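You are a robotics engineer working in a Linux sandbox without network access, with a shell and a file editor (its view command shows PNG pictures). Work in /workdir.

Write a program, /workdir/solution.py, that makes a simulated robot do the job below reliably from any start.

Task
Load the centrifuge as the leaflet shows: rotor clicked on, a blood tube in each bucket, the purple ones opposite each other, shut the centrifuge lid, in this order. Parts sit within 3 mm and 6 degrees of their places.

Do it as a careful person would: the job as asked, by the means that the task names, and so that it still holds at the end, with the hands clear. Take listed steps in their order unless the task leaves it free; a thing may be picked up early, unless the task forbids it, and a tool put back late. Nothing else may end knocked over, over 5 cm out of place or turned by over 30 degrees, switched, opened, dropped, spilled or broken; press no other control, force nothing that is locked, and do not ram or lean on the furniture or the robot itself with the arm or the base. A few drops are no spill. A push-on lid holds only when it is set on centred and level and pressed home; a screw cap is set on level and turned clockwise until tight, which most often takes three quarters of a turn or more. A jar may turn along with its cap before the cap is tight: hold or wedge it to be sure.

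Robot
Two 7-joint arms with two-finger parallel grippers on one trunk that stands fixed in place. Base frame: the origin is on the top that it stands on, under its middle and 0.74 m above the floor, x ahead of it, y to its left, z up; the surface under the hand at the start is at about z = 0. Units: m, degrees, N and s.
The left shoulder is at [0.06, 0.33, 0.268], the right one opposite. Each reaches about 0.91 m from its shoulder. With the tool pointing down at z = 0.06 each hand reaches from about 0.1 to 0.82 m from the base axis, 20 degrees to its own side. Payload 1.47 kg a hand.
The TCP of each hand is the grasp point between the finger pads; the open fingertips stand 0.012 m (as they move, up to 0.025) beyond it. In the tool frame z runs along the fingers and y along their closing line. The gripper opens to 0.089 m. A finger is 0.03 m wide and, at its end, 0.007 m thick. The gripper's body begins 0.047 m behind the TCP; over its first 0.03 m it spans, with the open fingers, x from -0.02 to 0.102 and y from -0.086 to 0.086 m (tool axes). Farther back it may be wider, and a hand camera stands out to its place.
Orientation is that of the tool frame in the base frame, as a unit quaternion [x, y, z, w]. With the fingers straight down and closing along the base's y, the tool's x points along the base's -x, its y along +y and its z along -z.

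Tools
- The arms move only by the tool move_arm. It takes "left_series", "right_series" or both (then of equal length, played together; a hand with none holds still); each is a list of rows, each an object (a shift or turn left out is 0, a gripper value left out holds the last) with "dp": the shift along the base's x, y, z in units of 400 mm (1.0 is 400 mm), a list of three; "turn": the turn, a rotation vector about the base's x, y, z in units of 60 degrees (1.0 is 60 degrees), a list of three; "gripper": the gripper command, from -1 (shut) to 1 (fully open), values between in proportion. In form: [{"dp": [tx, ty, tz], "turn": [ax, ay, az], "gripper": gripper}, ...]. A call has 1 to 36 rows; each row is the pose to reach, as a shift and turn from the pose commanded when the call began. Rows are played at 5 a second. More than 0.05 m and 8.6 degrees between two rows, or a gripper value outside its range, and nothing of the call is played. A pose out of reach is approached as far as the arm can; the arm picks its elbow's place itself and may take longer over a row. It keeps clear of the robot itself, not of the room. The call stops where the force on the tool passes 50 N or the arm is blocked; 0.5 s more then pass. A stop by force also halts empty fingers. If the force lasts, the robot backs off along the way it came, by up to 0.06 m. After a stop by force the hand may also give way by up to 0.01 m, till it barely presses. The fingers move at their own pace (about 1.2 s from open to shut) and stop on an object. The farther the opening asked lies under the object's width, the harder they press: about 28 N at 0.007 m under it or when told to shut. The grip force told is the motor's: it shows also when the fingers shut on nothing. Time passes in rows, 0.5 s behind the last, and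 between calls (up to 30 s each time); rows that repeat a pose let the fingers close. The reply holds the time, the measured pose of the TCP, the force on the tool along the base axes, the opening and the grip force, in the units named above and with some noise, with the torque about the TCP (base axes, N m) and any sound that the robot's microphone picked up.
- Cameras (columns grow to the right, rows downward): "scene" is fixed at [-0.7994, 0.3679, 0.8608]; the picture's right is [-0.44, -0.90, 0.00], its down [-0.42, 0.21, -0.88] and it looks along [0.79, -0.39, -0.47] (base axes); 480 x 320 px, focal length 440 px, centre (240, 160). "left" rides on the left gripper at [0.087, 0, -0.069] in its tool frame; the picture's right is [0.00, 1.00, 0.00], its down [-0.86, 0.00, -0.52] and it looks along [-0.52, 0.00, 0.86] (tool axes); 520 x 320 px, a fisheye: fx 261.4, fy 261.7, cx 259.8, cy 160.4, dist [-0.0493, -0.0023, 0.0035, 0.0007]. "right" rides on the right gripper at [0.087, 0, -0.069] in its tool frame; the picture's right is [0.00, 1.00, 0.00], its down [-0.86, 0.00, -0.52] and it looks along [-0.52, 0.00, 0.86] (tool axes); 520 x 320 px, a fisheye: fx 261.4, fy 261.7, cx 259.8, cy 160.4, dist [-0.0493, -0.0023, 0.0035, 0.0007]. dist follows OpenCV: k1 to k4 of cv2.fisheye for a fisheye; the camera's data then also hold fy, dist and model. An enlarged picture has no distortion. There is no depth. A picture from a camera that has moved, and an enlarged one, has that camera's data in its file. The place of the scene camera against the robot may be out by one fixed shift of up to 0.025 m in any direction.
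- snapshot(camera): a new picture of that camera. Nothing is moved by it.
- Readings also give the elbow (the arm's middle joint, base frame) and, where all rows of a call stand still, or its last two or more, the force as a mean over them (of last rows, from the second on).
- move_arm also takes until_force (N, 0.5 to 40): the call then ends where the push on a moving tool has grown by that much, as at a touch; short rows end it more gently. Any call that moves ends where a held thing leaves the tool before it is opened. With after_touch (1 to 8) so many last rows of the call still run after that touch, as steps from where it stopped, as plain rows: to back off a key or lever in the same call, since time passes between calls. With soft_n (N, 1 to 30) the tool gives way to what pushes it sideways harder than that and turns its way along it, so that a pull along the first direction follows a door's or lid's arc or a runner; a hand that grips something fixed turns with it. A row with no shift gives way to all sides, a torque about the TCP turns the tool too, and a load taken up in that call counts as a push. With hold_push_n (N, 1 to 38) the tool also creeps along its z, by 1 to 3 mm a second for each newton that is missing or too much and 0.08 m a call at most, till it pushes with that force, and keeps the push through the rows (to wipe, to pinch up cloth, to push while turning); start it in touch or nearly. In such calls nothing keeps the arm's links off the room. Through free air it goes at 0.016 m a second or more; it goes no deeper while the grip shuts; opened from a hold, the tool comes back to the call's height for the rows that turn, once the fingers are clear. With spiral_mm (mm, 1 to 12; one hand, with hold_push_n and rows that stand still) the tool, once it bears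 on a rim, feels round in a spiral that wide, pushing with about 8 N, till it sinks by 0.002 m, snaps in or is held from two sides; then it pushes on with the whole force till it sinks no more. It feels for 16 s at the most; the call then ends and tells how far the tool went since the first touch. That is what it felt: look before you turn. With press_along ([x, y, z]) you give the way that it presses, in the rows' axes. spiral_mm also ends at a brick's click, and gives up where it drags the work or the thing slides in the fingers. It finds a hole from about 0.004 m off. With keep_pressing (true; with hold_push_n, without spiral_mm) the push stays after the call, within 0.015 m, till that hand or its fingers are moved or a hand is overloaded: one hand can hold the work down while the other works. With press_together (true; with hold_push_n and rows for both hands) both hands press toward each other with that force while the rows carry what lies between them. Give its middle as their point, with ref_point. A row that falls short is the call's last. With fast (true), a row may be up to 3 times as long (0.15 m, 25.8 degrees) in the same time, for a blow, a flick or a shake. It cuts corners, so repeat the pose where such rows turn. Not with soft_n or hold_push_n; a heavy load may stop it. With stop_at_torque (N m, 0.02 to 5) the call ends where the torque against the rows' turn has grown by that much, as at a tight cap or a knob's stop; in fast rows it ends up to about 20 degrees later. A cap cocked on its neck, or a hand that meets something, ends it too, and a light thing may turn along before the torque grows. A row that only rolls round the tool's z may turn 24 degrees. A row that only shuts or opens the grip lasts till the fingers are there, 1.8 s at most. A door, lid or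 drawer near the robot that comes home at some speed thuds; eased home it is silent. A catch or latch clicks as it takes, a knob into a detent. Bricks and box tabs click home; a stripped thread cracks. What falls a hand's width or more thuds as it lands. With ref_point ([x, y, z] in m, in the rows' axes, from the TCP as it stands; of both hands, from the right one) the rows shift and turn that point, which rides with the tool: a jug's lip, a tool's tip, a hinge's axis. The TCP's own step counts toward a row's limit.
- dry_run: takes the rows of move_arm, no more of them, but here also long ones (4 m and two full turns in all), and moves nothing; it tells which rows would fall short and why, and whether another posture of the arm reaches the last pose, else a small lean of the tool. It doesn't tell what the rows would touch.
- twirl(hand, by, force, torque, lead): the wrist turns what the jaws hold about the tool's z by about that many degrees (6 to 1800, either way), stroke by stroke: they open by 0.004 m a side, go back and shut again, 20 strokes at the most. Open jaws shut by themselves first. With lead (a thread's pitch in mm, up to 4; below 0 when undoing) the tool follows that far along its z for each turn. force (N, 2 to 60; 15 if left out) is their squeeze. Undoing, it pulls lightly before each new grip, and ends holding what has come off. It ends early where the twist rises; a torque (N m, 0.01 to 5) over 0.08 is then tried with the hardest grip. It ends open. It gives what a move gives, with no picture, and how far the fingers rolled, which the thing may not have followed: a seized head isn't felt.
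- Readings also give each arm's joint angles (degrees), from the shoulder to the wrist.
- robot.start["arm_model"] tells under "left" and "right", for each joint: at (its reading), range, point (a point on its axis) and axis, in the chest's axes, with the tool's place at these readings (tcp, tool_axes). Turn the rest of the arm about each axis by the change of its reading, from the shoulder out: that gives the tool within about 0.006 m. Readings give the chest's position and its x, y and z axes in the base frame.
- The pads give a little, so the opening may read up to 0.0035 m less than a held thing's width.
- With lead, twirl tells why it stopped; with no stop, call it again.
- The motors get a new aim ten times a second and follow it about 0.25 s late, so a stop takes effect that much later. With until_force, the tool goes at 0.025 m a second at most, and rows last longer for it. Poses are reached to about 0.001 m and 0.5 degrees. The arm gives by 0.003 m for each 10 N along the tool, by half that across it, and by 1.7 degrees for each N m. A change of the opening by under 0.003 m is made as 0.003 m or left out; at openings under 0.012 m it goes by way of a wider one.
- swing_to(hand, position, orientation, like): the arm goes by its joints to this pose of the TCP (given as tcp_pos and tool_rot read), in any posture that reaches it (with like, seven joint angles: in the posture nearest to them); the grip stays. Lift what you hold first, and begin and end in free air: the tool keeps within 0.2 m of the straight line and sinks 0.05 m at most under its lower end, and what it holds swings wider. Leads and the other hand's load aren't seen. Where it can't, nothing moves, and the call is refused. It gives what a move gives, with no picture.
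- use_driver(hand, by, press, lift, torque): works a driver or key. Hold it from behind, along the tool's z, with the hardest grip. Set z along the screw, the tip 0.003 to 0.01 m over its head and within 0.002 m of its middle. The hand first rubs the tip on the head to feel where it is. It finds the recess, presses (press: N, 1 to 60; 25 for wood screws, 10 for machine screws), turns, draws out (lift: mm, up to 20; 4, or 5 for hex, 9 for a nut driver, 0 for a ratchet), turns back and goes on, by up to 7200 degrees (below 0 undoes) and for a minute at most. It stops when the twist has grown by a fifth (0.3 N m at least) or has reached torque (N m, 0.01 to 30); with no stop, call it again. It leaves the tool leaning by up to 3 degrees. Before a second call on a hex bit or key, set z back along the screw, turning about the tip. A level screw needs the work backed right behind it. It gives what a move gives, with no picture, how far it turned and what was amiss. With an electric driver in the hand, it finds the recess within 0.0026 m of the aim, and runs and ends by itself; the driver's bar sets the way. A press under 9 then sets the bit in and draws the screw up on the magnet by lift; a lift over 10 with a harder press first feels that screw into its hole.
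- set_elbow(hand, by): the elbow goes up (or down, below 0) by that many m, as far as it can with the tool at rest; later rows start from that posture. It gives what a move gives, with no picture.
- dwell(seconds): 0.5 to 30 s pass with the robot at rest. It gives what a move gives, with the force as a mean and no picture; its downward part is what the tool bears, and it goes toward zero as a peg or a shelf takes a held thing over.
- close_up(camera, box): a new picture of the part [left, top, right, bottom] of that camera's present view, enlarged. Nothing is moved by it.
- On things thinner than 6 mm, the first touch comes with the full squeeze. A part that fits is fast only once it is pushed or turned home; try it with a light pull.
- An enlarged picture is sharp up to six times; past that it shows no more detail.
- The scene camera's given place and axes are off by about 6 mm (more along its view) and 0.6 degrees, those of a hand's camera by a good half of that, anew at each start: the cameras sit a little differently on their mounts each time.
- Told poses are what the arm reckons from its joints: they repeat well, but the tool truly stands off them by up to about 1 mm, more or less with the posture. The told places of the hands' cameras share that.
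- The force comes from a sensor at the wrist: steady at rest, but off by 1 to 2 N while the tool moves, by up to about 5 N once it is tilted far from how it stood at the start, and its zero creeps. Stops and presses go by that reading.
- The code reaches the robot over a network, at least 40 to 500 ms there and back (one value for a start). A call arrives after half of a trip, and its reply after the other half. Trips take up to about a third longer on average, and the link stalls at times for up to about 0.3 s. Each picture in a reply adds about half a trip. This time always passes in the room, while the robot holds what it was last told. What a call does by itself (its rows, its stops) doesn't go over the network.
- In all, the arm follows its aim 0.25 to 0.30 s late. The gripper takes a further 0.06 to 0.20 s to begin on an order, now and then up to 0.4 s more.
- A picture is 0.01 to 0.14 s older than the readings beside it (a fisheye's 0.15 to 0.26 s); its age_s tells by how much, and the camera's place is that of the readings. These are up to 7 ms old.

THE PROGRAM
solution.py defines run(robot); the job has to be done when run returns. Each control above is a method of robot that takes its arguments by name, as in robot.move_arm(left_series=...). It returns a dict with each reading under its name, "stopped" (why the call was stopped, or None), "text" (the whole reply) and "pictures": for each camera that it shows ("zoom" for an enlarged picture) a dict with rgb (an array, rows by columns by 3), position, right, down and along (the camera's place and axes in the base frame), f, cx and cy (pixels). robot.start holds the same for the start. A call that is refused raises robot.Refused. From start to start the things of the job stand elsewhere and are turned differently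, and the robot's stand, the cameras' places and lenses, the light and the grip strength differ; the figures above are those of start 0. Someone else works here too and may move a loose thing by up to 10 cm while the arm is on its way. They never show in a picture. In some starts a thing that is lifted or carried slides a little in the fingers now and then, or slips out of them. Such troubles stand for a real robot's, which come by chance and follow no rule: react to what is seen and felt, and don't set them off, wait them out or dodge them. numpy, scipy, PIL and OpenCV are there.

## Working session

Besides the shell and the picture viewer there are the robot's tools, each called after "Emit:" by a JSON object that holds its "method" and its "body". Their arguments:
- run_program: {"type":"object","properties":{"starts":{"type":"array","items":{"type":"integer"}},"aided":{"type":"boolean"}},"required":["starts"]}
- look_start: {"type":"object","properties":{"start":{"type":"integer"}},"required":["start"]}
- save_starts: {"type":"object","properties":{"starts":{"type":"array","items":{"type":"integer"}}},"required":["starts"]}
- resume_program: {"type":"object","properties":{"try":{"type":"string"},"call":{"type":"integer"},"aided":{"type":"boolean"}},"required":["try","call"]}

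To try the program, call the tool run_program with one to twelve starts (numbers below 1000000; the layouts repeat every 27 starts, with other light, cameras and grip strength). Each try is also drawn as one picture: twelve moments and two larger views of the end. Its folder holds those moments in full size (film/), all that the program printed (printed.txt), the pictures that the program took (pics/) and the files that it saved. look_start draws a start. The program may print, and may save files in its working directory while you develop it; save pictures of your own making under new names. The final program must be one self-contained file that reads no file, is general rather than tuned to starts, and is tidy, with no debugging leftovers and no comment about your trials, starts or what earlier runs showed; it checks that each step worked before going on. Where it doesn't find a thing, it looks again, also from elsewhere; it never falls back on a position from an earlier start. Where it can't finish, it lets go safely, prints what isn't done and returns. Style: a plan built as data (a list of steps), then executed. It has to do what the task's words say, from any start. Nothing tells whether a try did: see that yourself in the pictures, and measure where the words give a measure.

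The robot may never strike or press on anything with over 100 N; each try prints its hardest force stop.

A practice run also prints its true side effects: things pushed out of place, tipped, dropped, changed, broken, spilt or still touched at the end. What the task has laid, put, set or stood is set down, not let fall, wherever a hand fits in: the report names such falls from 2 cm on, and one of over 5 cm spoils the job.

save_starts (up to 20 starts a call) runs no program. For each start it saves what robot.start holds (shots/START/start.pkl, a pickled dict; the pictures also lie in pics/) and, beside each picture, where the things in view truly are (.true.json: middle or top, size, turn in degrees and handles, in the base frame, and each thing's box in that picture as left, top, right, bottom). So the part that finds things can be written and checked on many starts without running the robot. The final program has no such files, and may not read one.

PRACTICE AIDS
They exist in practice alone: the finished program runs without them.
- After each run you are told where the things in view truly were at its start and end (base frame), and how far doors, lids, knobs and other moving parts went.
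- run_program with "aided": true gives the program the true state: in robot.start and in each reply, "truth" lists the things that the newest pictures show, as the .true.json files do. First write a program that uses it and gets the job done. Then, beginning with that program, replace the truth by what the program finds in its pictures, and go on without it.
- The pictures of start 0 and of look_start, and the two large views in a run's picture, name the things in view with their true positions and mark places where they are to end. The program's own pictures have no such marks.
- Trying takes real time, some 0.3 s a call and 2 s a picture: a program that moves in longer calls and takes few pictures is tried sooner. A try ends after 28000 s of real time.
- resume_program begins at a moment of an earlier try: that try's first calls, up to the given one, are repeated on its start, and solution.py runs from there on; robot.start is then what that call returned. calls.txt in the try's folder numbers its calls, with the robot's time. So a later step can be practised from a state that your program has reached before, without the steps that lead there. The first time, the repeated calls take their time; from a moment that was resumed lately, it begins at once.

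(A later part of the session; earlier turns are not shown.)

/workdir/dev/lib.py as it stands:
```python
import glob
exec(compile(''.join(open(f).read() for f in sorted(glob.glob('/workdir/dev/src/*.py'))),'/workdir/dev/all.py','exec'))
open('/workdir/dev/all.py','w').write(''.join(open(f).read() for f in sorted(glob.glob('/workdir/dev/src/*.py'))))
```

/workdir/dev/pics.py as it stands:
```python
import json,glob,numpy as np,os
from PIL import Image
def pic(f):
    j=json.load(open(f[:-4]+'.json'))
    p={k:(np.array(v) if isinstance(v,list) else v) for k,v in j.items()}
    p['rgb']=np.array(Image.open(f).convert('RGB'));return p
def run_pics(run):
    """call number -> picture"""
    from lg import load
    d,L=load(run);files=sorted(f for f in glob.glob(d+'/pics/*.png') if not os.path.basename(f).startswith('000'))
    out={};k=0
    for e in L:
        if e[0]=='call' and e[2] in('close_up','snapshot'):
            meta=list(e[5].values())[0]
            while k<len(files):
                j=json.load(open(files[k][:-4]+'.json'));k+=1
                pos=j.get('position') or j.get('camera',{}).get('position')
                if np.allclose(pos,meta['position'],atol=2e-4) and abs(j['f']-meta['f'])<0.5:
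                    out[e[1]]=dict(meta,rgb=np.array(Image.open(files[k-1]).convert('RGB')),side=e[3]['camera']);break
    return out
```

```bash
cd /workdir/dev; python3 lg.py 036:243006 285 320 | grep -v waiting | cut -c1-220; echo; python3 lg.py 036:243011 420 440 | grep -v waiting | cut -c1-220
```

```text
285 564s r swing [244.7 30.3 393.3] F[0.1 0.0 0.6] g52.7 q[69 -8 -1 98 -8 96 -42] dq2 head pan, tilt: [-17.2, 54.8]
286 566s r swing [91.5 -162.3 539.9] F[0.2 0.0 0.8] g52.7 q[77 -39 1 94 1 124 -44] dq2 head pan, tilt: [-17.2, 54.8]
287 568s r swing [-221.6 -275.6 702.8] F[-0.1 0.2 1.1] g52.7 q[102 -28 40 54 2 116 -44] dq2 head pan, tilt: [-17.2, 54.8]
288 570s l swing [-125.5 210.8 542.0] F[0.1 -0.4 -0.4] g52.4 q[108 -34 25 88 0 124 -125] dq1 head pan, tilt: [-17.2, 54.8]
289 572s l swing [71.1 161.8 539.8] F[0.2 -0.4 -0.4] g52.4 q[86 -39 0 95 0 125 -125] dq1 head pan, tilt: [-17.2, 54.8]
290 575s l swing [186.8 153.5 442.1] F[0.3 -0.5 -0.3] g52.4 q[61 -44 1 118 -7 106 -18] dq2 head pan, tilt: [-17.2, 54.8]
291 578s l swing [277.3 228.5 330.6] F[0.0 -0.5 -0.6] g52.4 q[38 -50 1 141 -14 88 89] dq2 head pan, tilt: [-17.2, 54.8]
292 snapshot left
293 close_up left
   fit bucket up [409.1 21.4 64.0] d [0.8 -1.6 0.0] tilt 0.0 share 0.91
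   fit bucket up [398.9 51.9 104.0] d [-1.9 -1.3 0.0] tilt 0.0 share 0.28
   fit bucket up [398.7 56.0 110.0] d [-0.8 -1.8 0.0] tilt 0.0 share 0.28
   fit bucket fallen [410.6 17.2 58.4] d [-14.7 42.3 44.8] tilt 85.6 share 0.90
294 close_up left
   fit bucket up [343.6 104.6 64.0] d [-0.4 0.5 0.0] tilt 0.0 share 0.88
   fit bucket up [341.3 125.5 104.0] d [-2.8 3.4 0.0] tilt 0.0 share 0.32
   fit bucket up [341.8 128.1 110.0] d [-0.6 -3.1 0.0] tilt 0.0 share 0.28
   fit bucket fallen [343.9 102.1 59.7] d [-4.0 39.8 46.0] tilt 84.8 share 0.93
  > search
295 584s r swing [25.5 -162.8 539.9] F[0.0 0.1 0.9] g52.7 q[99 -39 1 94 1 125 -46] dq3 head pan, tilt: [-17.2, 54.8]
296 588s r swing [257.4 -96.8 456.2] F[0.1 -0.1 0.7] g52.7 q[52 -23 1 100 -5 108 46] dq2 head pan, tilt: [-17.2, 54.8]
297 590s r swing [459.9 -330.2 329.9] F[0.2 0.0 0.9] g52.7 q[12 -7 -6 106 -11 91 138] dq6 head pan, tilt: [-17.2, 54.8]
298 snapshot right
299 close_up right
   fit bucket up [343.3 100.0 64.0] d [0.1 0.1 0.0] tilt 0.0 share 0.66
   fit bucket up [352.2 45.0 104.0] d [-2.8 2.0 0.0] tilt 0.0 share 0.37
   fit bucket up [351.2 37.5 110.0] d [-4.3 0.6 0.0] tilt 0.0 share 0.38
   fit bucket fallen [341.9 109.8 55.6] d [1.4 -5.0 41.9] tilt 79.6 share 0.75
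  > search
300 598s l swing [64.2 160.2 540.3] F[0.2 -0.3 -0.3] g52.4 q[90 -39 -0 94 -0 125 90] dq1 head pan, tilt: [-17.2, 54.8]
301 600s l swing [-198.8 198.9 517.1] F[0.3 -0.3 -0.2] g52.4 q[89 -28 49 82 -0 122 90] dq1 head pan, tilt: [-17.2, 54.8]
302 602s r swing [393.9 -109.2 429.2] F[0.1 -0.2 0.9] g52.7 q[31 -12 2 96 0 96 137] dq3 head pan, tilt: [-17.2, 54.8]
303 604s r swing [413.4 90.7 270.9] F[0.3 0.0 0.8] g52.7 q[54 24 0 78 -11 89 136] dq0 head pan, tilt: [-17.2, 54.8]
304 snapshot right
305 close_up right
   fit bucket up [135.7 -17.0 64.0] d [0.0 0.0 0.0] tilt 0.0 share 0.00
   fit bucket up [147.9 -13.6 104.0] d [-4.3 -2.6 0.0] tilt 0.0 share 0.23
   fit bucket up [154.1 -12.5 110.0] d [-4.0 -1.5 0.0] tilt 0.0 share 0.21
   fit bucket fallen [143.4 -62.2 13.3] d [-4.3 -13.7 -0.4] tilt 21.9 share 0.27
306 close_up right
   fit bucket fallen [287.6 -28.6 13.7] d [0.0 0.0 0.0] tilt 0.0 share 0.00
307 close_up right
   fit bucket up [344.9 103.2 64.0] d [-2.1 1.8 0.0] tilt 0.0 share 1.00
   fit bucket up [357.3 91.9 104.0] d [-0.5 -3.5 0.0] tilt 0.0 share 0.28
   fit bucket up [357.9 89.1 110.0] d [0.4 -4.8 0.0] tilt 0.0 share 0.30
   fit bucket fallen [343.2 104.8 57.1] d [-28.6 13.8 43.5] tilt 77.7 share 0.91
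   chosen bucket [198 -277] left 13.8 lean 8
308 614s l move_ [-197.9 198.5 517.2] F[0.1 -0.3 -0.4] g52.4 1r  head pan, tilt: [-17.2, 54.8]
309 618s r swing [89.7 -162.7 540.7] F[0.0 -0.1 0.9] g52.7 q[74 -39 2 94 2 125 132] dq6 head pan, tilt: [-17.2, 54.8]
310 620s r swing [-224.2 -276.7 517.1] F[0.1 -0.1 0.7] g52.7 q[101 -31 50 82 2 122 133] dq4 head pan, tilt: [-17.2, 54.8]
311 624s l swing [-37.2 157.0 711.9] F[0.1 -0.1 -0.4] g52.4 q[86 -29 38 61 -32 124 113] dq5 head pan, tilt: [-17.2, 54.8]
312 626s l swing [157.9 3.5 713.5] F[-0.2 -0.4 -0.4] g52.4 q[85 -15 12 62 -38 107 103] dq1 head pan, tilt: [-17.2, 54.8]
313 629s l swing [235.5 -327.9 224.8] F[-0.1 -0.3 -0.4] g52.4 q[80 28 -2 86 -16 47 76] dq1 head pan, tilt: [-17.2, 54.8]
314 630s l swing [191.8 -280.3 140.4] F[-0.5 -0.5 1.4] g52.4 q[79 31 1 91 -11 54 72] dq3 STOP stopped (left hand): the force on the tool passed its limit at 50 N (the readings are from after the stop); the commanded pose
  ## t: stopped (left hand): the force on the tool passed its limit at 50 N (the readings are from after the stop); the commanded pose is now the measured one
315 633s r move_ [-224.7 -277.6 516.8] F[0.0 0.0 0.8] g49.6 1r  head pan, tilt: [-17.2, 54.8] | stops so far: 1, the hardest at 50 N
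316 635s l swing [210.1 -270.5 163.9] F[0.0 -0.3 -0.6] g52.4 q[78 31 4 87 -20 62 75] dq0 head pan, tilt: [-17.2, 54.8] | stops so far: 1, the hardest at 50 N
317 636s l swing [219.4 -249.0 220.4] F[0.1 -0.5 -0.2] g52.4 q[78 27 3 83 -18 72 77] dq0 head pan, tilt: [-17.2, 54.8] | stops so far: 1, the hardest at 50 N
318 638s l swing [120.2 -202.0 554.8] F[-0.2 -0.7 -0.1] g52.4 q[88 8 7 60 -23 94 97] dq0 head pan, tilt: [-17.2, 54.8] | stops so far: 1, the hardest at 50 N
319 639s l swing [71.8 38.0 774.3] F[-0.8 -0.7 -0.2] g52.4 q[89 -9 16 35 -24 116 116] dq9 head pan, tilt: [-17.2, 54.8] | stops so far: 1, the hardest at 50 N
320 642s l swing [-138.3 311.2 801.4] F[0.2 -0.2 0.1] g52.4 q[119 -28 37 40 -17 115 92] dq5 head pan, tilt: [-17.2, 54.8] | stops so far: 1, the hardest at 50 N

420 close_up right
   fit red tube up [27.5 85.6 89.0] d [-23.2 -21.4 0.0] tilt 0.0 share 0.00
421 close_up right
   fit red tube up [26.4 85.5 89.0] d [0.1 -8.2 0.0] tilt 0.0 share 0.35
   fit red tube fallen [27.5 66.5 7.5] d [-10.9 1.1 0.0] tilt 0.2 share 0.59
422 close_up right
   fit red tube up [188.1 181.4 89.0] d [-1.6 0.9 0.0] tilt 0.0 share 0.78
   fit red tube up [180.9 180.1 89.0] d [8.9 2.3 0.0] tilt 0.0 share 0.38
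   fit red tube fallen [226.9 188.7 53.6] d [-1.5 -0.2 46.1] tilt 169.7 share 0.31
423 close_up right
   fit red tube up [82.4 144.5 89.0] d [3.7 -0.2 0.0] tilt 0.0 share 1.00
   fit red tube fallen [82.1 145.6 53.6] d [-36.7 -0.4 46.1] tilt 174.0 share 0.41
   chosen red tube [28 66] right 8.3 lean 20
424 704s r move_ [60.9 89.4 143.1] F[0.1 1.1 0.0] g0.0 1r  
425 706s l swing [-170.0 209.0 733.2] F[0.7 -0.2 1.5] g0.0 q[135 -26 9 60 3 108 -63] dq5 
426 708s r swing [163.4 75.7 330.4] F[-0.1 1.1 0.0] g0.0 q[79 -12 -3 113 -1 79 -120] dq4 
427 709s r swing [53.3 64.4 135.1] F[0.1 1.3 0.0] g0.0 q[64 19 27 111 -4 83 -121] dq1 
428 snapshot right
429 close_up right
   fit red tube up [9.8 65.2 89.0] d [-0.3 2.9 0.0] tilt 0.0 share 0.28
   fit red tube fallen [36.1 67.6 7.6] d [8.6 1.1 0.1] tilt 0.0 share 0.77
430 dry_run None
431 711s r move_ [61.3 65.0 135.0] F[-0.1 0.8 0.1] g0.0 1r [9 1 0] 
432 716s r move_ [61.6 65.3 31.1] F[0.1 0.9 0.1] g0.0 21r [0 0 -104]until_force=5 
433 720s r move_ [-12.7 85.1 33.1] F[0.6 0.4 1.7] g9.9 28r [-131 35 0]until_force=5 STOP stopped in row 18 (right hand): the force on the tool passed its limit at 50 N (the readings are from after the stop); the commande
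434 722s r move_ [-12.9 85.3 160.2] F[0.2 1.1 0.2] g0.0 6r [0 0 127] stops so far: 1, the hardest at 50 N
435 724s r move_ [-12.9 85.1 159.7] F[0.0 1.1 -0.2] g34.0 1r  stops so far: 1, the hardest at 50 N
436 snapshot right
437 close_up right
   fit red tube up [84.4 144.3 89.0] d [2.1 2.5 0.0] tilt 0.0 share 0.93
   fit red tube up [75.9 140.6 89.0] d [10.5 4.8 0.0] tilt 0.0 share 0.16
   fit red tube fallen [116.4 155.1 53.4] d [-16.9 -5.8 45.9] tilt 155.1 share 0.40
438 close_up right
   fit red tube up [-44.1 74.8 89.0] d [7.5 0.4 0.0] tilt 0.0 share 0.29
   fit red tube fallen [-31.1 82.9 7.5] d [0.6 1.5 0.0] tilt 0.7 share 0.89
439 close_up right
   fit red tube up [84.4 144.3 89.0] d [2.6 -0.5 0.0] tilt 0.0 share 0.92
   fit red tube fallen [116.3 155.1 53.6] d [-41.4 -17.9 46.1] tilt 9.4 share 0.40
   chosen red tube [-31 83] right 9.7 lean -30
440 728s r move_ [-12.9 85.1 159.7] F[0.0 1.0 -0.1] g28.9 1r  stops so far: 1, the hardest at 50 N
```

```bash
cd /workdir/dev; cat src/1_base.py; ls ../runs/036_start243006 ../runs/036_start243006/film; grep -n "" ../runs/036_start243011/calls.txt | sed -n 432,436p | cut -c1-300
```

```text
"""Load the centrifuge: rotor, six buckets, six blood tubes (purple opposite purple), lid.

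Lengths are in metres. The hand cameras find everything; a small model of the arms and of
the bench picks the postures and the ways between them. The plan is at the end of the file.
"""
import heapq
from dataclasses import dataclass, replace
from functools import cached_property
from itertools import combinations, product

import cv2
import numpy as np
from scipy import ndimage
from scipy.optimize import least_squares
from scipy.spatial.distance import cdist
from scipy.spatial.transform import Rotation, Slerp

X, Y, UP = np.eye(3)

# ---------------------------------------------------------------- sizes of the parts
# The centrifuge's frame lies on the bench under the spindle: x along the hinge, y toward it.
RIM_Z, RIM_RADIUS = 0.120, 0.105
HOUSING_SIDE, HOUSING_FRONT, HOUSING_BACK = 0.119, -0.143, 0.125
CONE = ((0.080, 0.020), (0.036, 0.030))          # height and radius of its top and foot
HINGE = np.array([0.0, 0.118, 0.128])
LID_OPEN, LID_RADIUS = 100.0, 0.113
TAB_REACH, TAB_WIDTH = 0.243, 0.055
RING_PITCH, RING_OUTER, RING_INNER, RING_DEPTH = 0.048, 0.0155, 0.011, 0.036
MOUTH_RADIUS = 0.009                             # of a bucket
RACKED_Z = 0.070                                 # of a bucket's top when it stands in its rack
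BUCKET_RACK_Z, TUBE_RACK_Z = 0.040, 0.046
RACK_HALF = (0.075, 0.045)                       # of either rack's length and width
RACK_HOLES = np.array(list(product((-0.05, 0.0, 0.05), (-0.024, 0.024), [0.0])))
PAD_BACK = 0.008                                 # from the fingertips to where the pads bear
LOW_THINGS_Z = 0.036                             # the hands keep above an empty rack
WALL_BEHIND, WALL_BESIDE = 0.43, 0.81            # the arms stay on this side of the walls


@dataclass(frozen=True)
class Kind:
    """A sort of part. Depths count down from the middle of its top."""
    name: str
    tint: str            # the picture channel in which it stands out
    outline: tuple       # (depth, radius) pairs of each convex piece that has this tint
    length: float
    width: float         # of its head, where it is gripped
    girth: float         # its width below the head
    grip_depth: float    # how far down the fingertips may reach
    rest_z: float        # height of its top where it waits
    seat_z: float        # height of its top in the centrifuge
    plunge: float        # how far it sinks from where its foot meets its seat

    @property
    def tinted_length(self):
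        return self.outline[-1][-1][0]


def tube_kind(colour):
    cap = (((0.0, 0.0072), (0.001, 0.008), (0.019, 0.008)),)
    return Kind(f"{colour} tube", colour, cap, 0.083, 0.016, 0.013, 0.017, 0.089, 0.149, 0.052)


ROTOR = Kind("rotor", "blue", (((0.0, 0.0125), (0.0015, 0.014), (0.025, 0.014)),),
             0.056, 0.028, 0.028, 0.022, 0.056, 0.136, 0.020)
BUCKET = Kind("bucket", "dark", (((0.0, 0.0135), (0.017, 0.0135)),
                                 ((0.017, 0.0105), (0.060, 0.0105), (0.064, 0.008))),
              0.064, 0.027, 0.021, 0.016, 0.064, 0.118, 0.046)
TUBES = RED, PURPLE = tube_kind("red"), tube_kind("purple")
STOCK = {ROTOR: 1, BUCKET: 6, RED: 4, PURPLE: 2}


@dataclass(eq=False)
class Part:
    """A part's pose: the middle of its top, and axes whose z runs from its foot to its top."""
    kind: Kind
    top: np.ndarray
    axes: np.ndarray
    score: float = 0.0       # how clearly it was seen
    doubt: float = 0.0       # how far off its place may be

    def at(self, depth):
        return self.top - depth * self.axes[:, 2]

    def carried(self, shift, turn):
        return replace(self, top=shift + turn @ self.top, axes=turn @ self.axes)

    def same_as(self, other):
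        return self.kind is other.kind and apart(self.top, other.top) < 0.024

    @property
    def upright(self):
        return self.axes[2, 2] > 0.5

    @property
    def fallen(self):
        return self.axes[2, 2] < 0.99 or abs(self.top[2] - self.kind.rest_z) > 0.01

    @property
    def spine(self):
        return np.linspace(self.top, self.at(self.kind.length), 7)


def lying(kind, depth, point, toward, score=1.0):
    """A part that lies with its foot toward this heading and its axis at this depth in the point."""
    axes = about(UP, toward) @ about(Y, 500 * (kind.width - kind.girth) - 90)
    return Part(kind, point + depth * axes[:, 2], axes, score)


class Trouble(Exception):
    """A move or a step did not work out."""


# ---------------------------------------------------------------- geometry
def unit(v):
    return v / (np.linalg.norm(v, axis=-1, keepdims=True) + 1e-12)


def about(axis, degrees):
    return Rotation.from_rotvec(np.radians(degrees) * np.asarray(axis)).as_matrix()


def heading(v):
    return float(np.degrees(np.arctan2(v[1], v[0])))


def compass(degrees):
    a = np.radians(degrees)
    return np.stack([np.cos(a), np.sin(a), np.zeros_like(a)], -1)


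def wrap(angle, period=360.0):
    return (angle + period / 2) % period - period / 2


def level(point, z):
    return point * np.array([1, 1, 0]) + np.multiply.outer(z, UP)


def apart(a, b):
    return float(np.hypot(a[0] - b[0], a[1] - b[1]))


def tool_down(yaw, lean=0.0):
    """Fingers down, camera on the side given by yaw; a positive lean lifts the camera."""
    return about(UP, yaw) @ np.diag([1.0, -1.0, -1.0]) @ about(Y, lean)


def fingertip(gap):
    """How far the fingertips stand beyond the TCP at this opening."""
    return float(np.interp(gap, [0.0, 0.03, 0.055, 0.089], [0.025, 0.0235, 0.0205, 0.012]))


def prism(centre, half, corner=0.0, axes=np.eye(3), hole=-1.0):
    """An obstacle: a box with round upright corners, perhaps with a round hole through it."""
    return np.r_[centre, half, corner, hole, np.asarray(axes).ravel()]


def rod(a, b, radius):
    a, b = np.asarray(a, float), np.asarray(b, float)
    axes = Rotation.align_vectors([unit(b - a)], [UP])[0].as_matrix()
    return prism((a + b) / 2, (radius, radius, np.linalg.norm(b - a) / 2), radius, axes)


def distance_to(prisms, points):
    """Signed distance from each point to the nearest of the prisms."""
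    prisms = np.asarray(prisms, np.float32)
    axes = prisms[:, 8:].reshape(-1, 3, 3)
    flat = points.reshape(-1, 3).astype(np.float32)
    x, y, z = (flat @ axes[:, :, i].T - (prisms[:, :3] * axes[:, :, i]).sum(1) for i in range(3))
    corner = prisms[:, 6]
    dx, dy = np.abs(x) - prisms[:, 3] + corner, np.abs(y) - prisms[:, 4] + corner

    def join(a, b):
        outside = np.sqrt(np.maximum(a, 0) ** 2 + np.maximum(b, 0) ** 2)
        return outside + np.minimum(np.maximum(a, b), 0)

    side = np.maximum(join(dx, dy) - corner, prisms[:, 7] - np.sqrt(x * x + y * y))
    return join(side, np.abs(z) - prisms[:, 5]).min(1).reshape(points.shape[:-1])


../runs/036_start243006:
calls.txt
film
film.png
log.pkl
pics
printed.txt
solution.py

../runs/036_start243006/film:
00_0s.png
01_47s.png
02_87s.png
03_141s.png
04_230s.png
05_333s.png
06_516s.png
07_683s.png
08_847s.png
09_1047s.png
10_1225s.png
11_1487s.png
432:432 716.2 s move_arm
433:433 720.4 s move_arm
434:434 722.3 s move_arm
435:435 723.8 s move_arm
436:436 723.9 s snapshot
```

```bash
cd /workdir/dev; cat src/2_arm.py src/4_hand.py
```

```text
# ---------------------------------------------------------------- model of the robot
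CAMERA_PLACE = np.array([0.087, 0.0, -0.0695])
CAMERA_AXES = np.array([[0.0, -0.8559, -0.5171], [1.0, 0.0, 0.0], [0.0, -0.5171, 0.8559]])
JOINT_WEIGHTS = np.array([1, 1.3, 0.7, 1, 0.5, 0.6, 0.35])
MAST = [rod((0, 0, 0), (0, 0, 0.09), 0.045), prism((-0.01, 0, 0.095), (0.085, 0.03, 0.012)),
        rod((-0.066, 0, 0.085), (-0.066, 0, 0.13), 0.036),
        rod((-0.005, 0, 0.1), (-0.19, 0, 0.75), 0.022), prism((-0.17, 0, 0.85), (0.07, 0.07, 0.11))]
# The room around the middle of the mast and each arm's foot that the robot keeps its arms out of.
KEEP_OUT = [rod((-0.076, 0, 0.35), (-0.119, 0, 0.5), 0.05),
            *(prism((0.054, y, 0), (0.093, 0.069, 0.088), 0.069) for y in (-0.33, 0.33)),
            *(rod((0.06, y, 0), (0.06, y, 0.16), 0.061) for y in (-0.33, 0.33))]


def joint_distances(some, others):
    return cdist(some * JOINT_WEIGHTS, others * JOINT_WEIGHTS)


def link_balls(side):
    """Balls (link, x, y, z, radius) that cover the stretched arm, measured from its shoulder."""
    limbs = [(0, (0, 0, -0.235), (0, 0, -0.11), 0.05, 4), (1, (0, 0, -0.08), (0, 0, 0), 0.052, 4),
             (2, (0, -0.088, -0.005), (0, -0.088, 0.125), 0.05, 4),
             (2, (0, -0.04, 0.125), (0, 0, 0.15), 0.05, 2),
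             (3, (0, 0, 0.2), (0.0525, 0, 0.293), 0.048, 3),
             (3, (0.0525, -0.035, 0.293), (0.0525, 0.04, 0.293), 0.046, 2),
             (4, (0.0525, 0.082, 0.293), (-0.025, 0.082, 0.395), 0.048, 4),
             (4, (-0.025, 0.03, 0.4), (-0.025, 0, 0.47), 0.047, 3),
             (5, (-0.025, 0.031, 0.515), (-0.025, 0.062, 0.555), 0.038, 2),
             (5, (-0.025, 0.062, 0.595), (-0.025, 0.062, 0.6355), 0.04, 2),
             (6, (-0.025, 0, 0.6355), (-0.101, 0, 0.6355), 0.046, 3),
             (6, (-0.101, 0, 0.675), (-0.101, 0, 0.715), 0.042, 2)]
    balls = np.array([(link, *p, r) for link, a, b, r, n in limbs for p in np.linspace(a, b, n)])
    return balls * [1, 1, 1 if side == "left" else -1, 1, 1]


def hand_balls(gap, load):
    """Balls (x, y, z, radius, precision) that cover the hand and its load, in the tool's frame.

    What is placed precisely may pass closer: on a straight move its clearance counts that much more.
    """
    tip = fingertip(gap)
    joint = np.array([gap / 2 + 0.008, tip - 0.043])
    knuckle = np.array([0.047 + 0.36 * gap, -0.031 - 0.37 * gap])
    balls = [(0.058, 0, -0.105, 0.018, 2), (-0.037, 0, -0.1, 0.027, 2)]
    for s in (-1, 1):
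        balls += [(0.093, s * 0.007, -0.08, 0.019, 2.5)]
        balls += [(x, s * (gap / 2 + 0.003), tip - 0.005, 0.005, 4) for x in (-0.011, 0, 0.011)]
        balls += [(x, s * (gap / 2 + 0.005), tip - 0.02, 0.008, 4) for x in (-0.008, 0.008)]
        balls += [(0, s * y, z, r, 3) for (y, z), r in zip(np.linspace(joint, knuckle, 3), (0.013, 0.011, 0.01))]
        balls += [(0, s * 0.012, -0.066, 0.024, 2), (0, s * 0.034, -0.064, 0.024, 2),
                  (0, s * 0.022, -0.103, 0.033, 2), (0, s * 0.01, -0.138, 0.04, 1.5),
                  (0, s * 0.046, -0.16, 0.014, 1.5)]
    if load is not None:
        radius = load.kind.width / 2
        depths = np.linspace(radius, load.kind.length - radius, 3)
        balls += [(*load.at(d), radius + 0.002, 4) for d in depths]
        if load.kind is ROTOR:
            rings = ring_centres(load) - 0.006 * load.axes[:, 2]
            balls += [(*c, RING_OUTER + 0.002, 4) for c in rings]
    return np.array(balls)


def ring_centres(rotor):
    return rotor.at(RING_DEPTH) + RING_PITCH * compass(60.0 * np.arange(6)) @ rotor.axes.T


class Linkage:
    """Forward and inverse kinematics of one arm, for many postures at once (radians)."""

    def __init__(self, start, side):
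        model = start["arm_model"][side]
        chest, chest_axes = np.array(start["chest position"]), np.array(start["chest axes"])
        points = np.array(model["point"] + [model["tcp"]]) @ chest_axes + chest
        axes = np.vstack([unit(np.array(model["axis"])), model["tool_axes"]]) @ chest_axes
        for i, angle in enumerate(model["at"]):
            back = about(axes[i], -angle)
            points[i + 1:] = (points[i + 1:] - points[i]) @ back.T + points[i]
            axes[i + 1:] = axes[i + 1:] @ back.T
        self.points, self.axes = points, axes[:7]
        self.tool_axes = Rotation.from_matrix(axes[7:].T).as_matrix()
        self.shoulder = points[0]
        self.limits = np.radians(np.array(model["range"]) + np.outer([6, 4, 6, 3, 6, 6, 8], [1, -1]))
        self.balls = link_balls(side)

    def frames(self, q):
        """Turn and shift of the foot and of each link against the stretched arm."""
        turns, shifts = [np.tile(np.eye(3), (len(q), 1, 1))], [np.zeros((len(q), 3))]
        for i in range(7):
            pivot = turns[-1] @ self.points[i] + shifts[-1]
            turns.append(turns[-1] @ Rotation.from_rotvec(q[:, i, None] * self.axes[i]).as_matrix())
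            shifts.append(pivot - turns[-1] @ self.points[i])
        return np.stack(turns, 1), np.stack(shifts, 1)

    def tool(self, q):
        turns, shifts = self.frames(q)
        return turns[:, 7] @ self.points[7] + shifts[:, 7], turns[:, 7] @ self.tool_axes

    def upright(self, bearing, radius, z):
        """Elbow-up postures with the fingers straight down, or the nearest to them."""
        upper, fore = np.hypot(0.0525, 0.293), np.hypot(0.0775, 0.3425)
        out, high = radius - 0.076, z + 0.247 - self.shoulder[2]
        bend = np.arccos(np.clip((out ** 2 + high ** 2 - upper ** 2 - fore ** 2)
                                 / (2 * upper * fore), -0.92, 0.97))
        pitch = np.arctan2(out, high) - np.arctan2(fore * np.sin(bend), upper + fore * np.cos(bend))
        q = np.zeros((len(bend), 7))
        q[:, 0] = bearing * self.axes[0, 2]
        q[:, 1] = pitch - np.arctan2(0.0525, 0.293)
        q[:, 3] = bend + np.arctan2(0.0525, 0.293) + np.arctan2(0.0775, 0.3425)
        q[:, 5] = np.pi - q[:, 1] - q[:, 3]
        return q

    def solve(self, places, turns, swivel=0.0, seed=None):
        """Postures for these tool poses with the third joint at swivel, and which ones hold."""
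        if seed is None:
            wrist = places - 0.247 * turns[:, :, 2] - self.shoulder
            q = self.upright(np.arctan2(wrist[:, 1], wrist[:, 0]), np.hypot(wrist[:, 0], wrist[:, 1]),
                             wrist[:, 2] + self.shoulder[2] - 0.247)
            rest = self.tool(q)[1].transpose(0, 2, 1) @ turns
            roll = np.arctan2(rest[:, 1, 0] - rest[:, 0, 1], rest[:, 0, 0] + rest[:, 1, 1])
            q[:, 6], q[:, 2] = roll * self.axes[6, 2], swivel
            backhand = np.abs(q[:, 2]) > np.pi / 2
            q[backhand, :2] = q[backhand, :2] * [1, -1] + [np.pi, 0]
        else:
            q = np.array(np.broadcast_to(seed, (len(places), 7)))
        free, busy = [0, 1, 3, 4, 5, 6], np.arange(len(q))
        for _ in range(30):
            turn, shift = self.frames(q[busy])
            tcp = turn[:, 7] @ self.points[7] + shift[:, 7]
            twist = turns[busy] @ (turn[:, 7] @ self.tool_axes).transpose(0, 2, 1)
            miss = np.c_[places[busy] - tcp, 0.3 * Rotation.from_matrix(twist).as_rotvec()]
            axes = np.einsum("nijk,ik->nij", turn[:, :7], self.axes)
            pivots = np.einsum("nijk,ik->nij", turn[:, :7], self.points[:7]) + shift[:, :7]
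            slope = np.concatenate([np.cross(axes, tcp[:, None] - pivots), 0.3 * axes], 2)[:, free]
            normal = slope @ slope.transpose(0, 2, 1) + 1e-4 * np.eye(6)
            step = np.linalg.solve(normal, slope @ miss[..., None])[..., 0]
            q[np.ix_(busy, free)] += step / np.maximum(1, np.abs(step).max(1, keepdims=True) / 0.4)
            busy = busy[np.abs(miss).max(1) > 3e-4]
            if not len(busy):
                break
        if seed is None:
            q[:, [0, 6]] = wrap(q[:, [0, 6]], 2 * np.pi)
        holds = self.within_limits(q) & (q[:, 3] > np.radians(38))
        holds[busy] = False
        return q, holds

    def within_limits(self, q):
        return ((q > self.limits[:, 0]) & (q < self.limits[:, 1])).all(1)

    def body(self, q, gap, load=None):
        """Centres (posture, ball, xyz), radii, precisions and link numbers of the covering balls."""
        hand = hand_balls(gap, load)
        links = np.r_[self.balls[:, 0], np.full(len(hand), 7)].astype(int)
        stretched = np.vstack([self.balls[:, 1:4] + self.shoulder,
                               hand[:, :3] @ self.tool_axes.T + self.points[7]])
        turns, shifts = self.frames(q)
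        centres = np.einsum("nbij,bj->nbi", turns[:, links], stretched) + shifts[:, links]
        precisions = np.r_[np.ones(len(self.balls)), hand[:, 4]]
        return centres, np.r_[self.balls[:, 4], hand[:, 3]], precisions, links


@dataclass
class Space:
    """The free room for one arm, given obstacles, the other arm's balls and the hand's state."""
    linkage: Linkage
    prisms: np.ndarray
    other: np.ndarray
    gap: float
    load: Part = None
    precise: bool = False

    def room(self, centres, radii, precisions):
        """How far each ball is from the obstacles and from the other arm."""
        room = (distance_to(self.prisms, centres) - radii) * (precisions if self.precise else 1)
        to_other = (cdist(centres.reshape(-1, 3), self.other[:, :3]) - self.other[:, 3]).min(1)
        return np.minimum(room, to_other.reshape(room.shape) - radii - 0.012)

    def hand_room(self, places, turns):
        """The room that the hand alone has at each of these tool poses."""
        balls = hand_balls(self.gap, self.load)
        return self.room(places[:, None] + balls[:, :3] @ turns.transpose(0, 2, 1), *balls[:, 3:].T).min(1)

    def clearances(self, q):
        """For each posture: the room that the links have, and the room that the hand has."""
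        centres, radii, precisions, links = self.linkage.body(np.atleast_2d(q), self.gap, self.load)
        room = self.room(centres, radii, precisions)
        arm = room[:, (links >= 2) & (links < 7)].min(1)
        for far, near in ((links >= 5, links <= 2), (links == 7, (links >= 3) & (links <= 5))):
            a, b = centres[:, far], centres[:, near]
            squares = (a * a).sum(2)[:, :, None] + (b * b).sum(2)[:, None] - 2 * a @ b.transpose(0, 2, 1)
            gaps = np.sqrt(np.maximum(squares, 0)) - radii[far, None] - radii[near]
            arm = np.minimum(arm, gaps.min((1, 2)) - 0.008)
        return np.c_[arm, room[:, links == 7].min(1)]

    def clearance(self, q):
        return self.clearances(q).min(1)

    def passable(self, a, b, margin, barred):
        """Whether the joints can go straight from a to b. The margin may be less toward tight ends."""
        count = int(np.abs((b - a) * [0.7, 0.7, 0.3, 0.5, 0.2, 0.3, 0.12]).sum() / 0.015) + 3
        q = np.linspace(a, b, count)
        to_barred = joint_distances(q, barred)
        if (to_barred < np.minimum(0.1, to_barred[0])).any():
            return False
        growth, ends = np.outer(np.arange(count), [0.0003, 0.002]), self.clearances(q[[0, -1]]) - 0.004
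        need = np.minimum(np.minimum(ends[0] + growth, ends[1] + growth[::-1]), margin)
        return all((self.clearances(q[some]) >= need[some]).all() for some in (slice(1, None, 6), slice(None)))

    def stations(self, start, goal):
        """Postures to go by: back from both ends, and with the fingers down at several heights."""
        linkage, ends = self.linkage, np.array([start, goal])
        places, turns = linkage.tool(ends)
        found = []
        for rise, way_out in product((0.05, 0.12, 0.22), (UP, -turns[:, :, 2])):
            q, holds = linkage.solve(places + rise * way_out, turns, seed=ends)
            found += [np.r_[p[:6], roll] for p in q[holds] for roll in ends[:, 6]]
        bearings = np.linspace(start[0], goal[0], 3) * linkage.axes[0, 2]
        radii = [0.17, 0.26, 0.38, *np.hypot(*(places - linkage.shoulder)[:, :2].T)]
        grid = np.array(list(product(bearings, radii, (0.24, 0.33, 0.43, 0.54), ends[:, 6])))
        q = linkage.upright(*grid.T[:3])
        q[:, 6] = grid[:, 3]
        q = np.vstack([np.reshape(found, (-1, 7)), q])
        return q[linkage.within_limits(q)]

    def by_stations(self, start, goal, margin, barred):
        """The postures of the shortest free way over the stations, or None."""
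        stations = self.stations(start, goal)
        nodes = np.vstack([start, goal, stations[self.clearance(stations) > margin + 0.004]])
        cost = joint_distances(nodes, nodes) + 0.3
        queue = sorted((cost[0, j] + (j != 1) * cost[j, 1], cost[0, j], 0, j) for j in range(1, len(nodes)))
        ways, checks = {0: []}, 0
        while queue and checks < 400 and 1 not in ways:
            _, so_far, i, j = heapq.heappop(queue)
            checks += j not in ways
            if j not in ways and self.passable(nodes[i], nodes[j], margin, barred):
                ways[j] = ways[i] + [nodes[j]]
                for k in set(range(len(nodes))) - set(ways):
                    total = so_far + cost[j, k]
                    heapq.heappush(queue, (total + 1.5 * (k != 1) * cost[k, 1], total, j, k))
        return ways.get(1)

    def by_wandering(self, start, goal, margin, barred):
        """The postures of a crooked way, found by growing a tree of short steps from each end, or None."""
        linkage, chance = self.linkage, np.random.default_rng(0)
        trees, parents = [start[None], goal[None]], [[0], [0]]
        at_ends = self.clearances(np.array([start, goal])) - 0.003

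        def branch(side, node):
            return (branch(side, parents[side][node]) if node else []) + [trees[side][node]]

        for side in np.arange(400) % 2:
            nodes, others = trees[side], trees[1 - side]
            targets = np.vstack([chance.choice(nodes, 30), chance.choice(others, 10)])
            targets += chance.normal(0, 0.4, targets.shape) / JOINT_WEIGHTS
            roots = joint_distances(targets, nodes).argmin(1)
            steps = 0.15 * unit((targets - nodes[roots]) * JOINT_WEIGHTS) / JOINT_WEIGHTS
            tips = nodes[roots] + steps
            free = linkage.within_limits(tips) & (linkage.tool(tips)[1][:, 2, 2] < -0.4)
            free &= (joint_distances(tips, barred) > 0.1).all(1)
            for q in (tips, tips - steps / 3, tips - steps / 1.5):
                need = np.minimum(at_ends[side] + joint_distances(q, nodes[:1]) * [0.015, 0.06], margin + 0.004)
                free &= (self.clearances(q) > need).all(1)
            trees[side] = np.vstack([nodes, tips[free]])
            parents[side] += list(roots[free])
            if free.any():
                gaps = joint_distances(tips[free], others)
                new, old = np.unravel_index(gaps.argmin(), gaps.shape)
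                if self.passable(tips[free][new], others[old], margin, barred):
                    way = branch(side, len(nodes) + new) + branch(1 - side, old)[::-1]
                    return self.straightened(way[::-1] if side else way, margin, barred)
        return None

    def straightened(self, way, margin, barred):
        """The postures of a way after its first, without those that can be passed by."""
        if len(way) == 1:
            return []
        reach = next((k for k in range(len(way) - 1, 1, -1) if self.passable(way[0], way[k], margin, barred)), 1)
        return [way[reach]] + self.straightened(way[reach:], margin, barred)

    def route(self, start, goal, barred):
        """A free way to goal that keeps off the barred postures, as roomy as can be found, or None."""
        tries = ((self.by_stations, 0.035), (self.by_stations, 0.025),
                 (self.by_wandering, 0.025), (self.by_wandering, 0.012))
        return next(filter(None, (find(start, goal, margin, barred) for find, margin in tries)), None)


# ---------------------------------------------------------------- one hand
class Hand:
    """One arm with its gripper and camera: what it was last told, and what it last read."""

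    def __init__(self, robot, side):
        self.robot, self.side = robot, side
        self.linkage = Linkage(robot.start, side)
        self.lens = robot.start["pictures"][side]
        self.fix, self.white = np.zeros(6), np.ones(3)
        self.spindle = None      # where this hand's own camera finds the spindle
        self.load = None         # the part that it holds, in the tool's frame
        self.barred = np.zeros((0, 7))       # postures that the robot has refused
        self.read(robot.start)
        self.aim = self.place, self.turn

    def read(self, reply):
        self.place = np.array(reply[f"{self.side}_tcp_pos"])
        self.turn = Rotation.from_quat(reply[f"{self.side}_tool_rot"]).as_matrix()
        self.posture = np.radians(reply[f"{self.side}_joint angles"])
        self.force = np.array(reply[f"{self.side}_ft_force"])
        self.gap = reply[f"{self.side}_finger_gap"]
        self.stopped = reply.get("stopped")
        self.clicked = any(f"heard: {sound}" in reply.get("text", "") for sound in ("snap", "click"))

    @property
    def held(self):
        return self.load.carried(self.place, self.turn)

    def balls(self, postures=None, first_link=0):
        """Balls (x, y, z, radius) that cover this arm, as it stands or in each of the postures."""
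        q = np.atleast_2d(self.posture if postures is None else postures)
        centres, radii, _, links = self.linkage.body(q, self.gap, self.load)
        keep = links >= first_link
        return np.c_[centres[:, keep].reshape(-1, 3), np.tile(radii[keep], len(q))]

    def distance(self, postures, others):
        """How near this arm comes to the other balls in each of the postures."""
        balls = self.balls(postures, 2)
        gaps = (cdist(balls[:, :3], others[:, :3]) - others[:, 3]).min(1) - balls[:, 3] - 0.004
        return gaps.reshape(len(np.atleast_2d(postures)), -1).min(1)

    def bar(self, posture):
        self.barred = np.vstack([self.barred, posture])

    def swing(self, posture):
        """Go to a posture by the joints. False if the robot refuses."""
        places, turns = self.linkage.tool(posture[None])
        try:
            self.read(self.robot.swing_to(
                hand=self.side, position=places[0].tolist(), like=np.degrees(posture).tolist(),
                orientation=Rotation.from_matrix(turns[0]).as_quat().tolist()))
        except self.robot.Refused:
            self.bar((self.posture + posture) / 2)
            return False
        self.aim = (self.place, self.turn) if self.stopped else (places[0], turns[0])
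        return True

    def series(self, poses):
        place, turn = self.aim
        rows = [{"dp": ((p - place) / 0.4).tolist(),
                 "turn": (Rotation.from_matrix(r @ turn.T).as_rotvec(degrees=True) / 60).tolist()}
                for p, r in poses]
        return {f"{self.side}_series": rows}

    def reaches(self, places):
        """Whether the robot would take the tool through these places."""
        return "fall short" not in self.robot.dry_run(**self.series((p, self.aim[1]) for p in places))["text"]

    def follow(self, poses, **options):
        """Take the tool through these poses, a row each."""
        self.read(self.robot.move_arm(**self.series(poses), **options))
        self.aim = (self.place, self.turn) if self.stopped or "soft_n" in options else poses[-1]

    def slide(self, *corners, turn=None, step=0.025, **options):
        """Take the tool straight from corner to corner, turning it on the first leg. False if stopped."""
        place, start = self.aim
        turn = start if turn is None else turn
        total = np.linalg.norm(np.diff([place, *corners], axis=0), axis=1).sum()
        poses, step = [], max(step, total / 30)
        for corner in corners:
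            twist = Rotation.from_matrix(turn @ start.T).as_rotvec()
            count = int(max(np.linalg.norm(corner - place) / step, np.linalg.norm(twist) / 0.1)) + 1
            poses += [(place + s * (corner - place), Rotation.from_rotvec(s * twist).as_matrix() @ start)
                      for s in np.arange(1, count + 1) / count]
            place, start = corner, turn
        self.follow(poses, **options)
        return not self.stopped

    def open(self, gap):
        command = float(np.clip(2 * gap / 0.089 - 1, -1, 1))
        self.read(self.robot.move_arm(**{f"{self.side}_series": [{"gripper": command}]}))

    def view_from(self, place, turn):
        """The geometry of a wide picture taken with the tool at this pose."""
        right, down, along = (turn @ CAMERA_AXES).T
        picture = dict(self.lens, position=place + turn @ CAMERA_PLACE, right=right, down=down, along=along)
        return View(picture, self.fix)

    def look(self):
        return View(self.robot.snapshot(camera=self.side)["pictures"][self.side], self.fix, self.white)

    def zoom(self, point, half):
        """An enlarged picture of all that lies within half of the point."""
        wide = self.view_from(self.place, self.turn)
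        reach = min(half / wide.pixel_size(point), wide.size[1] / 2)
        middle = np.clip(wide.project(point), reach, wide.size - reach)
        box = np.round(np.r_[middle - reach, middle + reach]).astype(int).tolist()
        return View(self.robot.close_up(camera=self.side, box=box)["pictures"]["zoom"], self.fix, self.white)
```

```bash
cd /workdir/dev; ls ../runs/036_start243006/pics | sed -n 1,400p | grep -E "^(30[0-9]|31[0-9]|32[0-9])" | grep png | tr '\n' ' '; echo; ls ../runs/036_start243011/pics | grep -E "^(42[0-9]|43[0-9])" | grep png | tr '\n' ' '; cat fv.py | head -40; python3 lg.py 036:243006 | grep -n "198 -277\|\[19[0-9] -27" | head
```

```text
301_right.png 302_zoom.png 306_right.png 307_zoom.png 308_zoom.png 312_right.png 313_zoom.png 314_zoom.png 315_zoom.png 320_right.png 321_zoom.png 328_right.png 329_zoom.png 
420_right.png 421_zoom.png 422_zoom.png 423_zoom.png 427_right.png 428_zoom.png 436_zoom.png """overlay logged fits on their pictures: fv.py RUN call call ..."""
import sys
from lib import *
from pics import *
from lg import load
KINDS={k.name:k for k in STOCK}
def part(d): return Part(KINDS[d['kind']],d['top'],d['axes'],d['score'])
def views(run):
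    d,L=load(run);P=run_pics(run);cal={};out={};last=None
    for e in L:
        if e[0]=='call' and e[1] in P: last=P[e[1]]['side']
        if e[0]=='fit_centrifuge': cal[last]=dict(fix=e[2][0])
        if e[0]=='fit_part': cal[last]['white']=e[2]['white']
    for n,p in P.items():
        c=cal.get(p['side'],{});out[n]=View(p,c.get('fix',np.zeros(6)),c.get('white',np.ones(3)))
    return L,out
def draw(v,parts,txt='',size=400,gamma=0.7):
    im=(255*(v.picture['rgb']/255.)**gamma).astype(np.uint8).copy()
    for p,col in parts:
        P=[outline_marks(v,p)[0]]+([ring_marks(v,p)[0]] if p.kind is ROTOR else [])
        for u in v.project(np.vstack(P)): cv2.circle(im,(int((u[0]-.5)*16),int((u[1]-.5)*16)),14,col,-1,cv2.LINE_AA,4)
    im=cv2.resize(im,(size,int(size*im.shape[0]/im.shape[1])),interpolation=cv2.INTER_AREA)
    im=np.pad(im,((0,size-im.shape[0]),(0,0),(0,0)))
    cv2.putText(im,txt,(4,16),0,0.5,(255,255,0));return im
def sheet(ims,cols=5,f='/workdir/v/m1.png'):
    cols=min(cols,len(ims))
    while len(ims)%cols: ims.append(ims[0]*0)
    Image.fromarray(np.vstack([np.hstack(ims[i:i+cols]) for i in range(0,len(ims),cols)])).save(f)
if __name__=='__main__':
    L,V=views(sys.argv[1]);ims=[]
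    for n in map(int,sys.argv[2:]):
        n=max(k for k in V if k<=n)
        F=[e[2] for e in L if e[0]=='fit_part' and e[1]==n]
        ims.append(draw(V[n],[(part(f['seen']),(0,255,0)) for f in F],f"{n} "+' '.join(f"{f['share']:.2f}" for f in F)))
    sheet(ims)
551:   waiting bu[194 -229]1.0 bu[242 -118]1.0 bu[269 -442]1.2 bu[408 20]0.9 re[282 -118]0.7 re[237 -16]1.0 re[241 -85]1.0 re[205 -51]1.0 pu[310 -81]0.9 pu[267 -35]1.0 bu[247 -423]0.3 re[196 -67]0.4 re[667 -398]0.5 bu[35 -212]1.0 re[318 -400]0.9 re[229 -96]0.6 re[263 -126]0.6 pu[292 -93]0.2 bu[401 48]0.5 re[286 -81]0.4 pu[314 -67]0.5 pu[314 -49]0.4 bu[345 101]1.0 bu[169 -37]0.3 bu[106 -20]1.0 bu[277 -486]0.3 bu[198 -277]0.3
566:   waiting bu[194 -229]1.0 bu[242 -118]1.0 bu[269 -442]1.2 bu[408 20]0.9 re[282 -118]0.7 re[237 -16]1.0 re[241 -85]1.0 re[205 -51]1.0 pu[310 -81]0.9 pu[267 -35]1.0 bu[247 -423]0.3 re[196 -67]0.4 re[667 -398]0.5 bu[35 -212]1.0 re[318 -400]0.9 re[229 -96]0.6 re[263 -126]0.6 pu[292 -93]0.2 bu[401 48]0.5 pu[314 -67]0.2 bu[345 101]1.0 bu[106 -20]1.0 bu[277 -486]0.3 bu[198 -277]0.3
588:   waiting bu[105 -23]1.0 bu[194 -229]1.0 bu[242 -118]1.0 bu[269 -442]1.2 bu[408 20]0.9 re[282 -118]0.7 re[237 -16]1.0 re[241 -85]1.0 re[205 -51]1.0 pu[310 -81]0.9 pu[267 -35]1.0 bu[247 -423]0.3 re[196 -67]0.4 re[667 -398]0.5 bu[35 -212]1.0 re[318 -400]0.9 re[229 -96]0.6 re[263 -126]0.6 pu[292 -93]0.2 bu[401 48]0.5 pu[314 -67]0.2 bu[345 101]1.0 bu[277 -486]0.3 bu[198 -277]0.3
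601:   waiting bu[41 -212]1.0 bu[105 -23]1.0 bu[194 -229]1.0 bu[242 -118]1.0 bu[269 -442]1.2 bu[411 21]1.0 re[282 -118]0.8 re[237 -16]1.0 re[241 -85]1.0 re[205 -51]1.0 pu[310 -81]0.9 pu[267 -35]1.0 bu[247 -423]0.3 re[196 -67]0.4 re[667 -398]0.5 re[318 -400]0.9 re[229 -96]0.6 re[263 -126]0.6 pu[292 -93]0.2 bu[401 48]0.2 pu[314 -67]0.2 bu[344 102]1.0 bu[277 -486]0.3 bu[198 -277]0.3 bu[196 -10]0.4 re[254 6]0.6 pu[286 -26]0.6
613:   waiting bu[41 -212]1.0 bu[105 -23]1.0 bu[194 -229]1.0 bu[242 -118]1.0 bu[269 -442]1.2 re[282 -118]0.8 re[237 -16]1.0 re[241 -85]1.0 re[205 -51]1.0 pu[310 -81]0.9 pu[267 -35]1.0 bu[247 -423]0.3 re[196 -67]0.4 re[667 -398]0.5 re[318 -400]0.9 re[229 -96]0.6 re[263 -126]0.6 pu[292 -93]0.2 pu[314 -67]0.2 bu[344 102]1.1 bu[277 -486]0.3 bu[198 -277]0.3 bu[196 -10]0.4 re[254 6]0.6 pu[286 -26]0.6 bu[410 21]1.1
629:   waiting bu[41 -212]1.0 bu[105 -23]1.0 bu[194 -229]1.0 bu[242 -118]1.0 bu[269 -442]1.2 re[282 -118]1.0 re[237 -16]1.0 re[241 -85]1.0 re[205 -51]1.0 pu[310 -81]0.9 pu[267 -35]1.0 bu[247 -423]0.3 re[196 -67]0.4 re[667 -398]0.2 re[318 -400]0.9 re[229 -96]0.6 re[263 -126]0.6 pu[314 -67]0.2 bu[344 102]1.1 bu[277 -486]0.3 bu[198 -277]0.3 bu[196 -10]0.4 re[254 6]0.6 pu[286 -26]0.6 bu[410 21]1.1 bu[804 -514]0.4 bu[348 69]0.3 re[646 -374]0.5 re[246 -35]0.3
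641:   waiting bu[41 -212]1.0 bu[105 -23]1.0 bu[194 -229]1.0 bu[242 -118]1.0 bu[269 -442]1.2 re[282 -118]0.7 re[237 -16]1.0 re[241 -85]1.0 re[205 -51]1.0 pu[310 -81]0.9 pu[267 -35]1.0 bu[247 -423]0.3 re[667 -398]0.2 re[318 -400]0.9 re[229 -96]0.6 re[263 -126]0.3 bu[344 102]1.1 bu[277 -486]0.3 bu[198 -277]0.3 re[254 6]0.3 pu[286 -26]0.3 bu[410 21]1.1 bu[804 -514]0.4 re[646 -374]0.5
654:   chosen bucket [198 -277] left 13.8 lean 8
678:   waiting bu[343 105]1.0 bu[41 -212]1.0 bu[105 -23]1.0 bu[194 -229]1.0 bu[242 -118]1.0 bu[269 -442]1.2 re[282 -118]0.7 re[237 -16]1.0 re[241 -85]1.0 re[205 -51]1.0 pu[310 -81]0.9 pu[267 -35]1.0 bu[247 -423]0.3 re[667 -398]0.2 re[318 -400]0.9 re[229 -96]0.6 re[263 -126]0.3 bu[277 -486]0.3 bu[198 -277]0.3 re[254 6]0.3 pu[286 -26]0.3 bu[410 21]1.1 bu[804 -514]0.4 re[646 -374]0.5 bu[192 -236]0.6
697:   waiting bu[343 105]1.0 bu[41 -212]1.0 bu[105 -23]1.0 bu[194 -229]1.0 bu[242 -118]1.0 bu[269 -442]1.2 re[282 -118]0.8 re[237 -16]1.0 re[241 -85]1.0 re[205 -51]1.0 pu[310 -81]1.0 pu[267 -35]1.0 bu[247 -423]0.3 re[667 -398]0.2 re[318 -400]0.9 re[229 -96]0.3 bu[277 -486]0.3 bu[198 -277]0.3 re[254 6]0.3 bu[410 21]1.1 bu[804 -514]0.4 re[646 -374]0.5 bu[192 -236]0.6
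```

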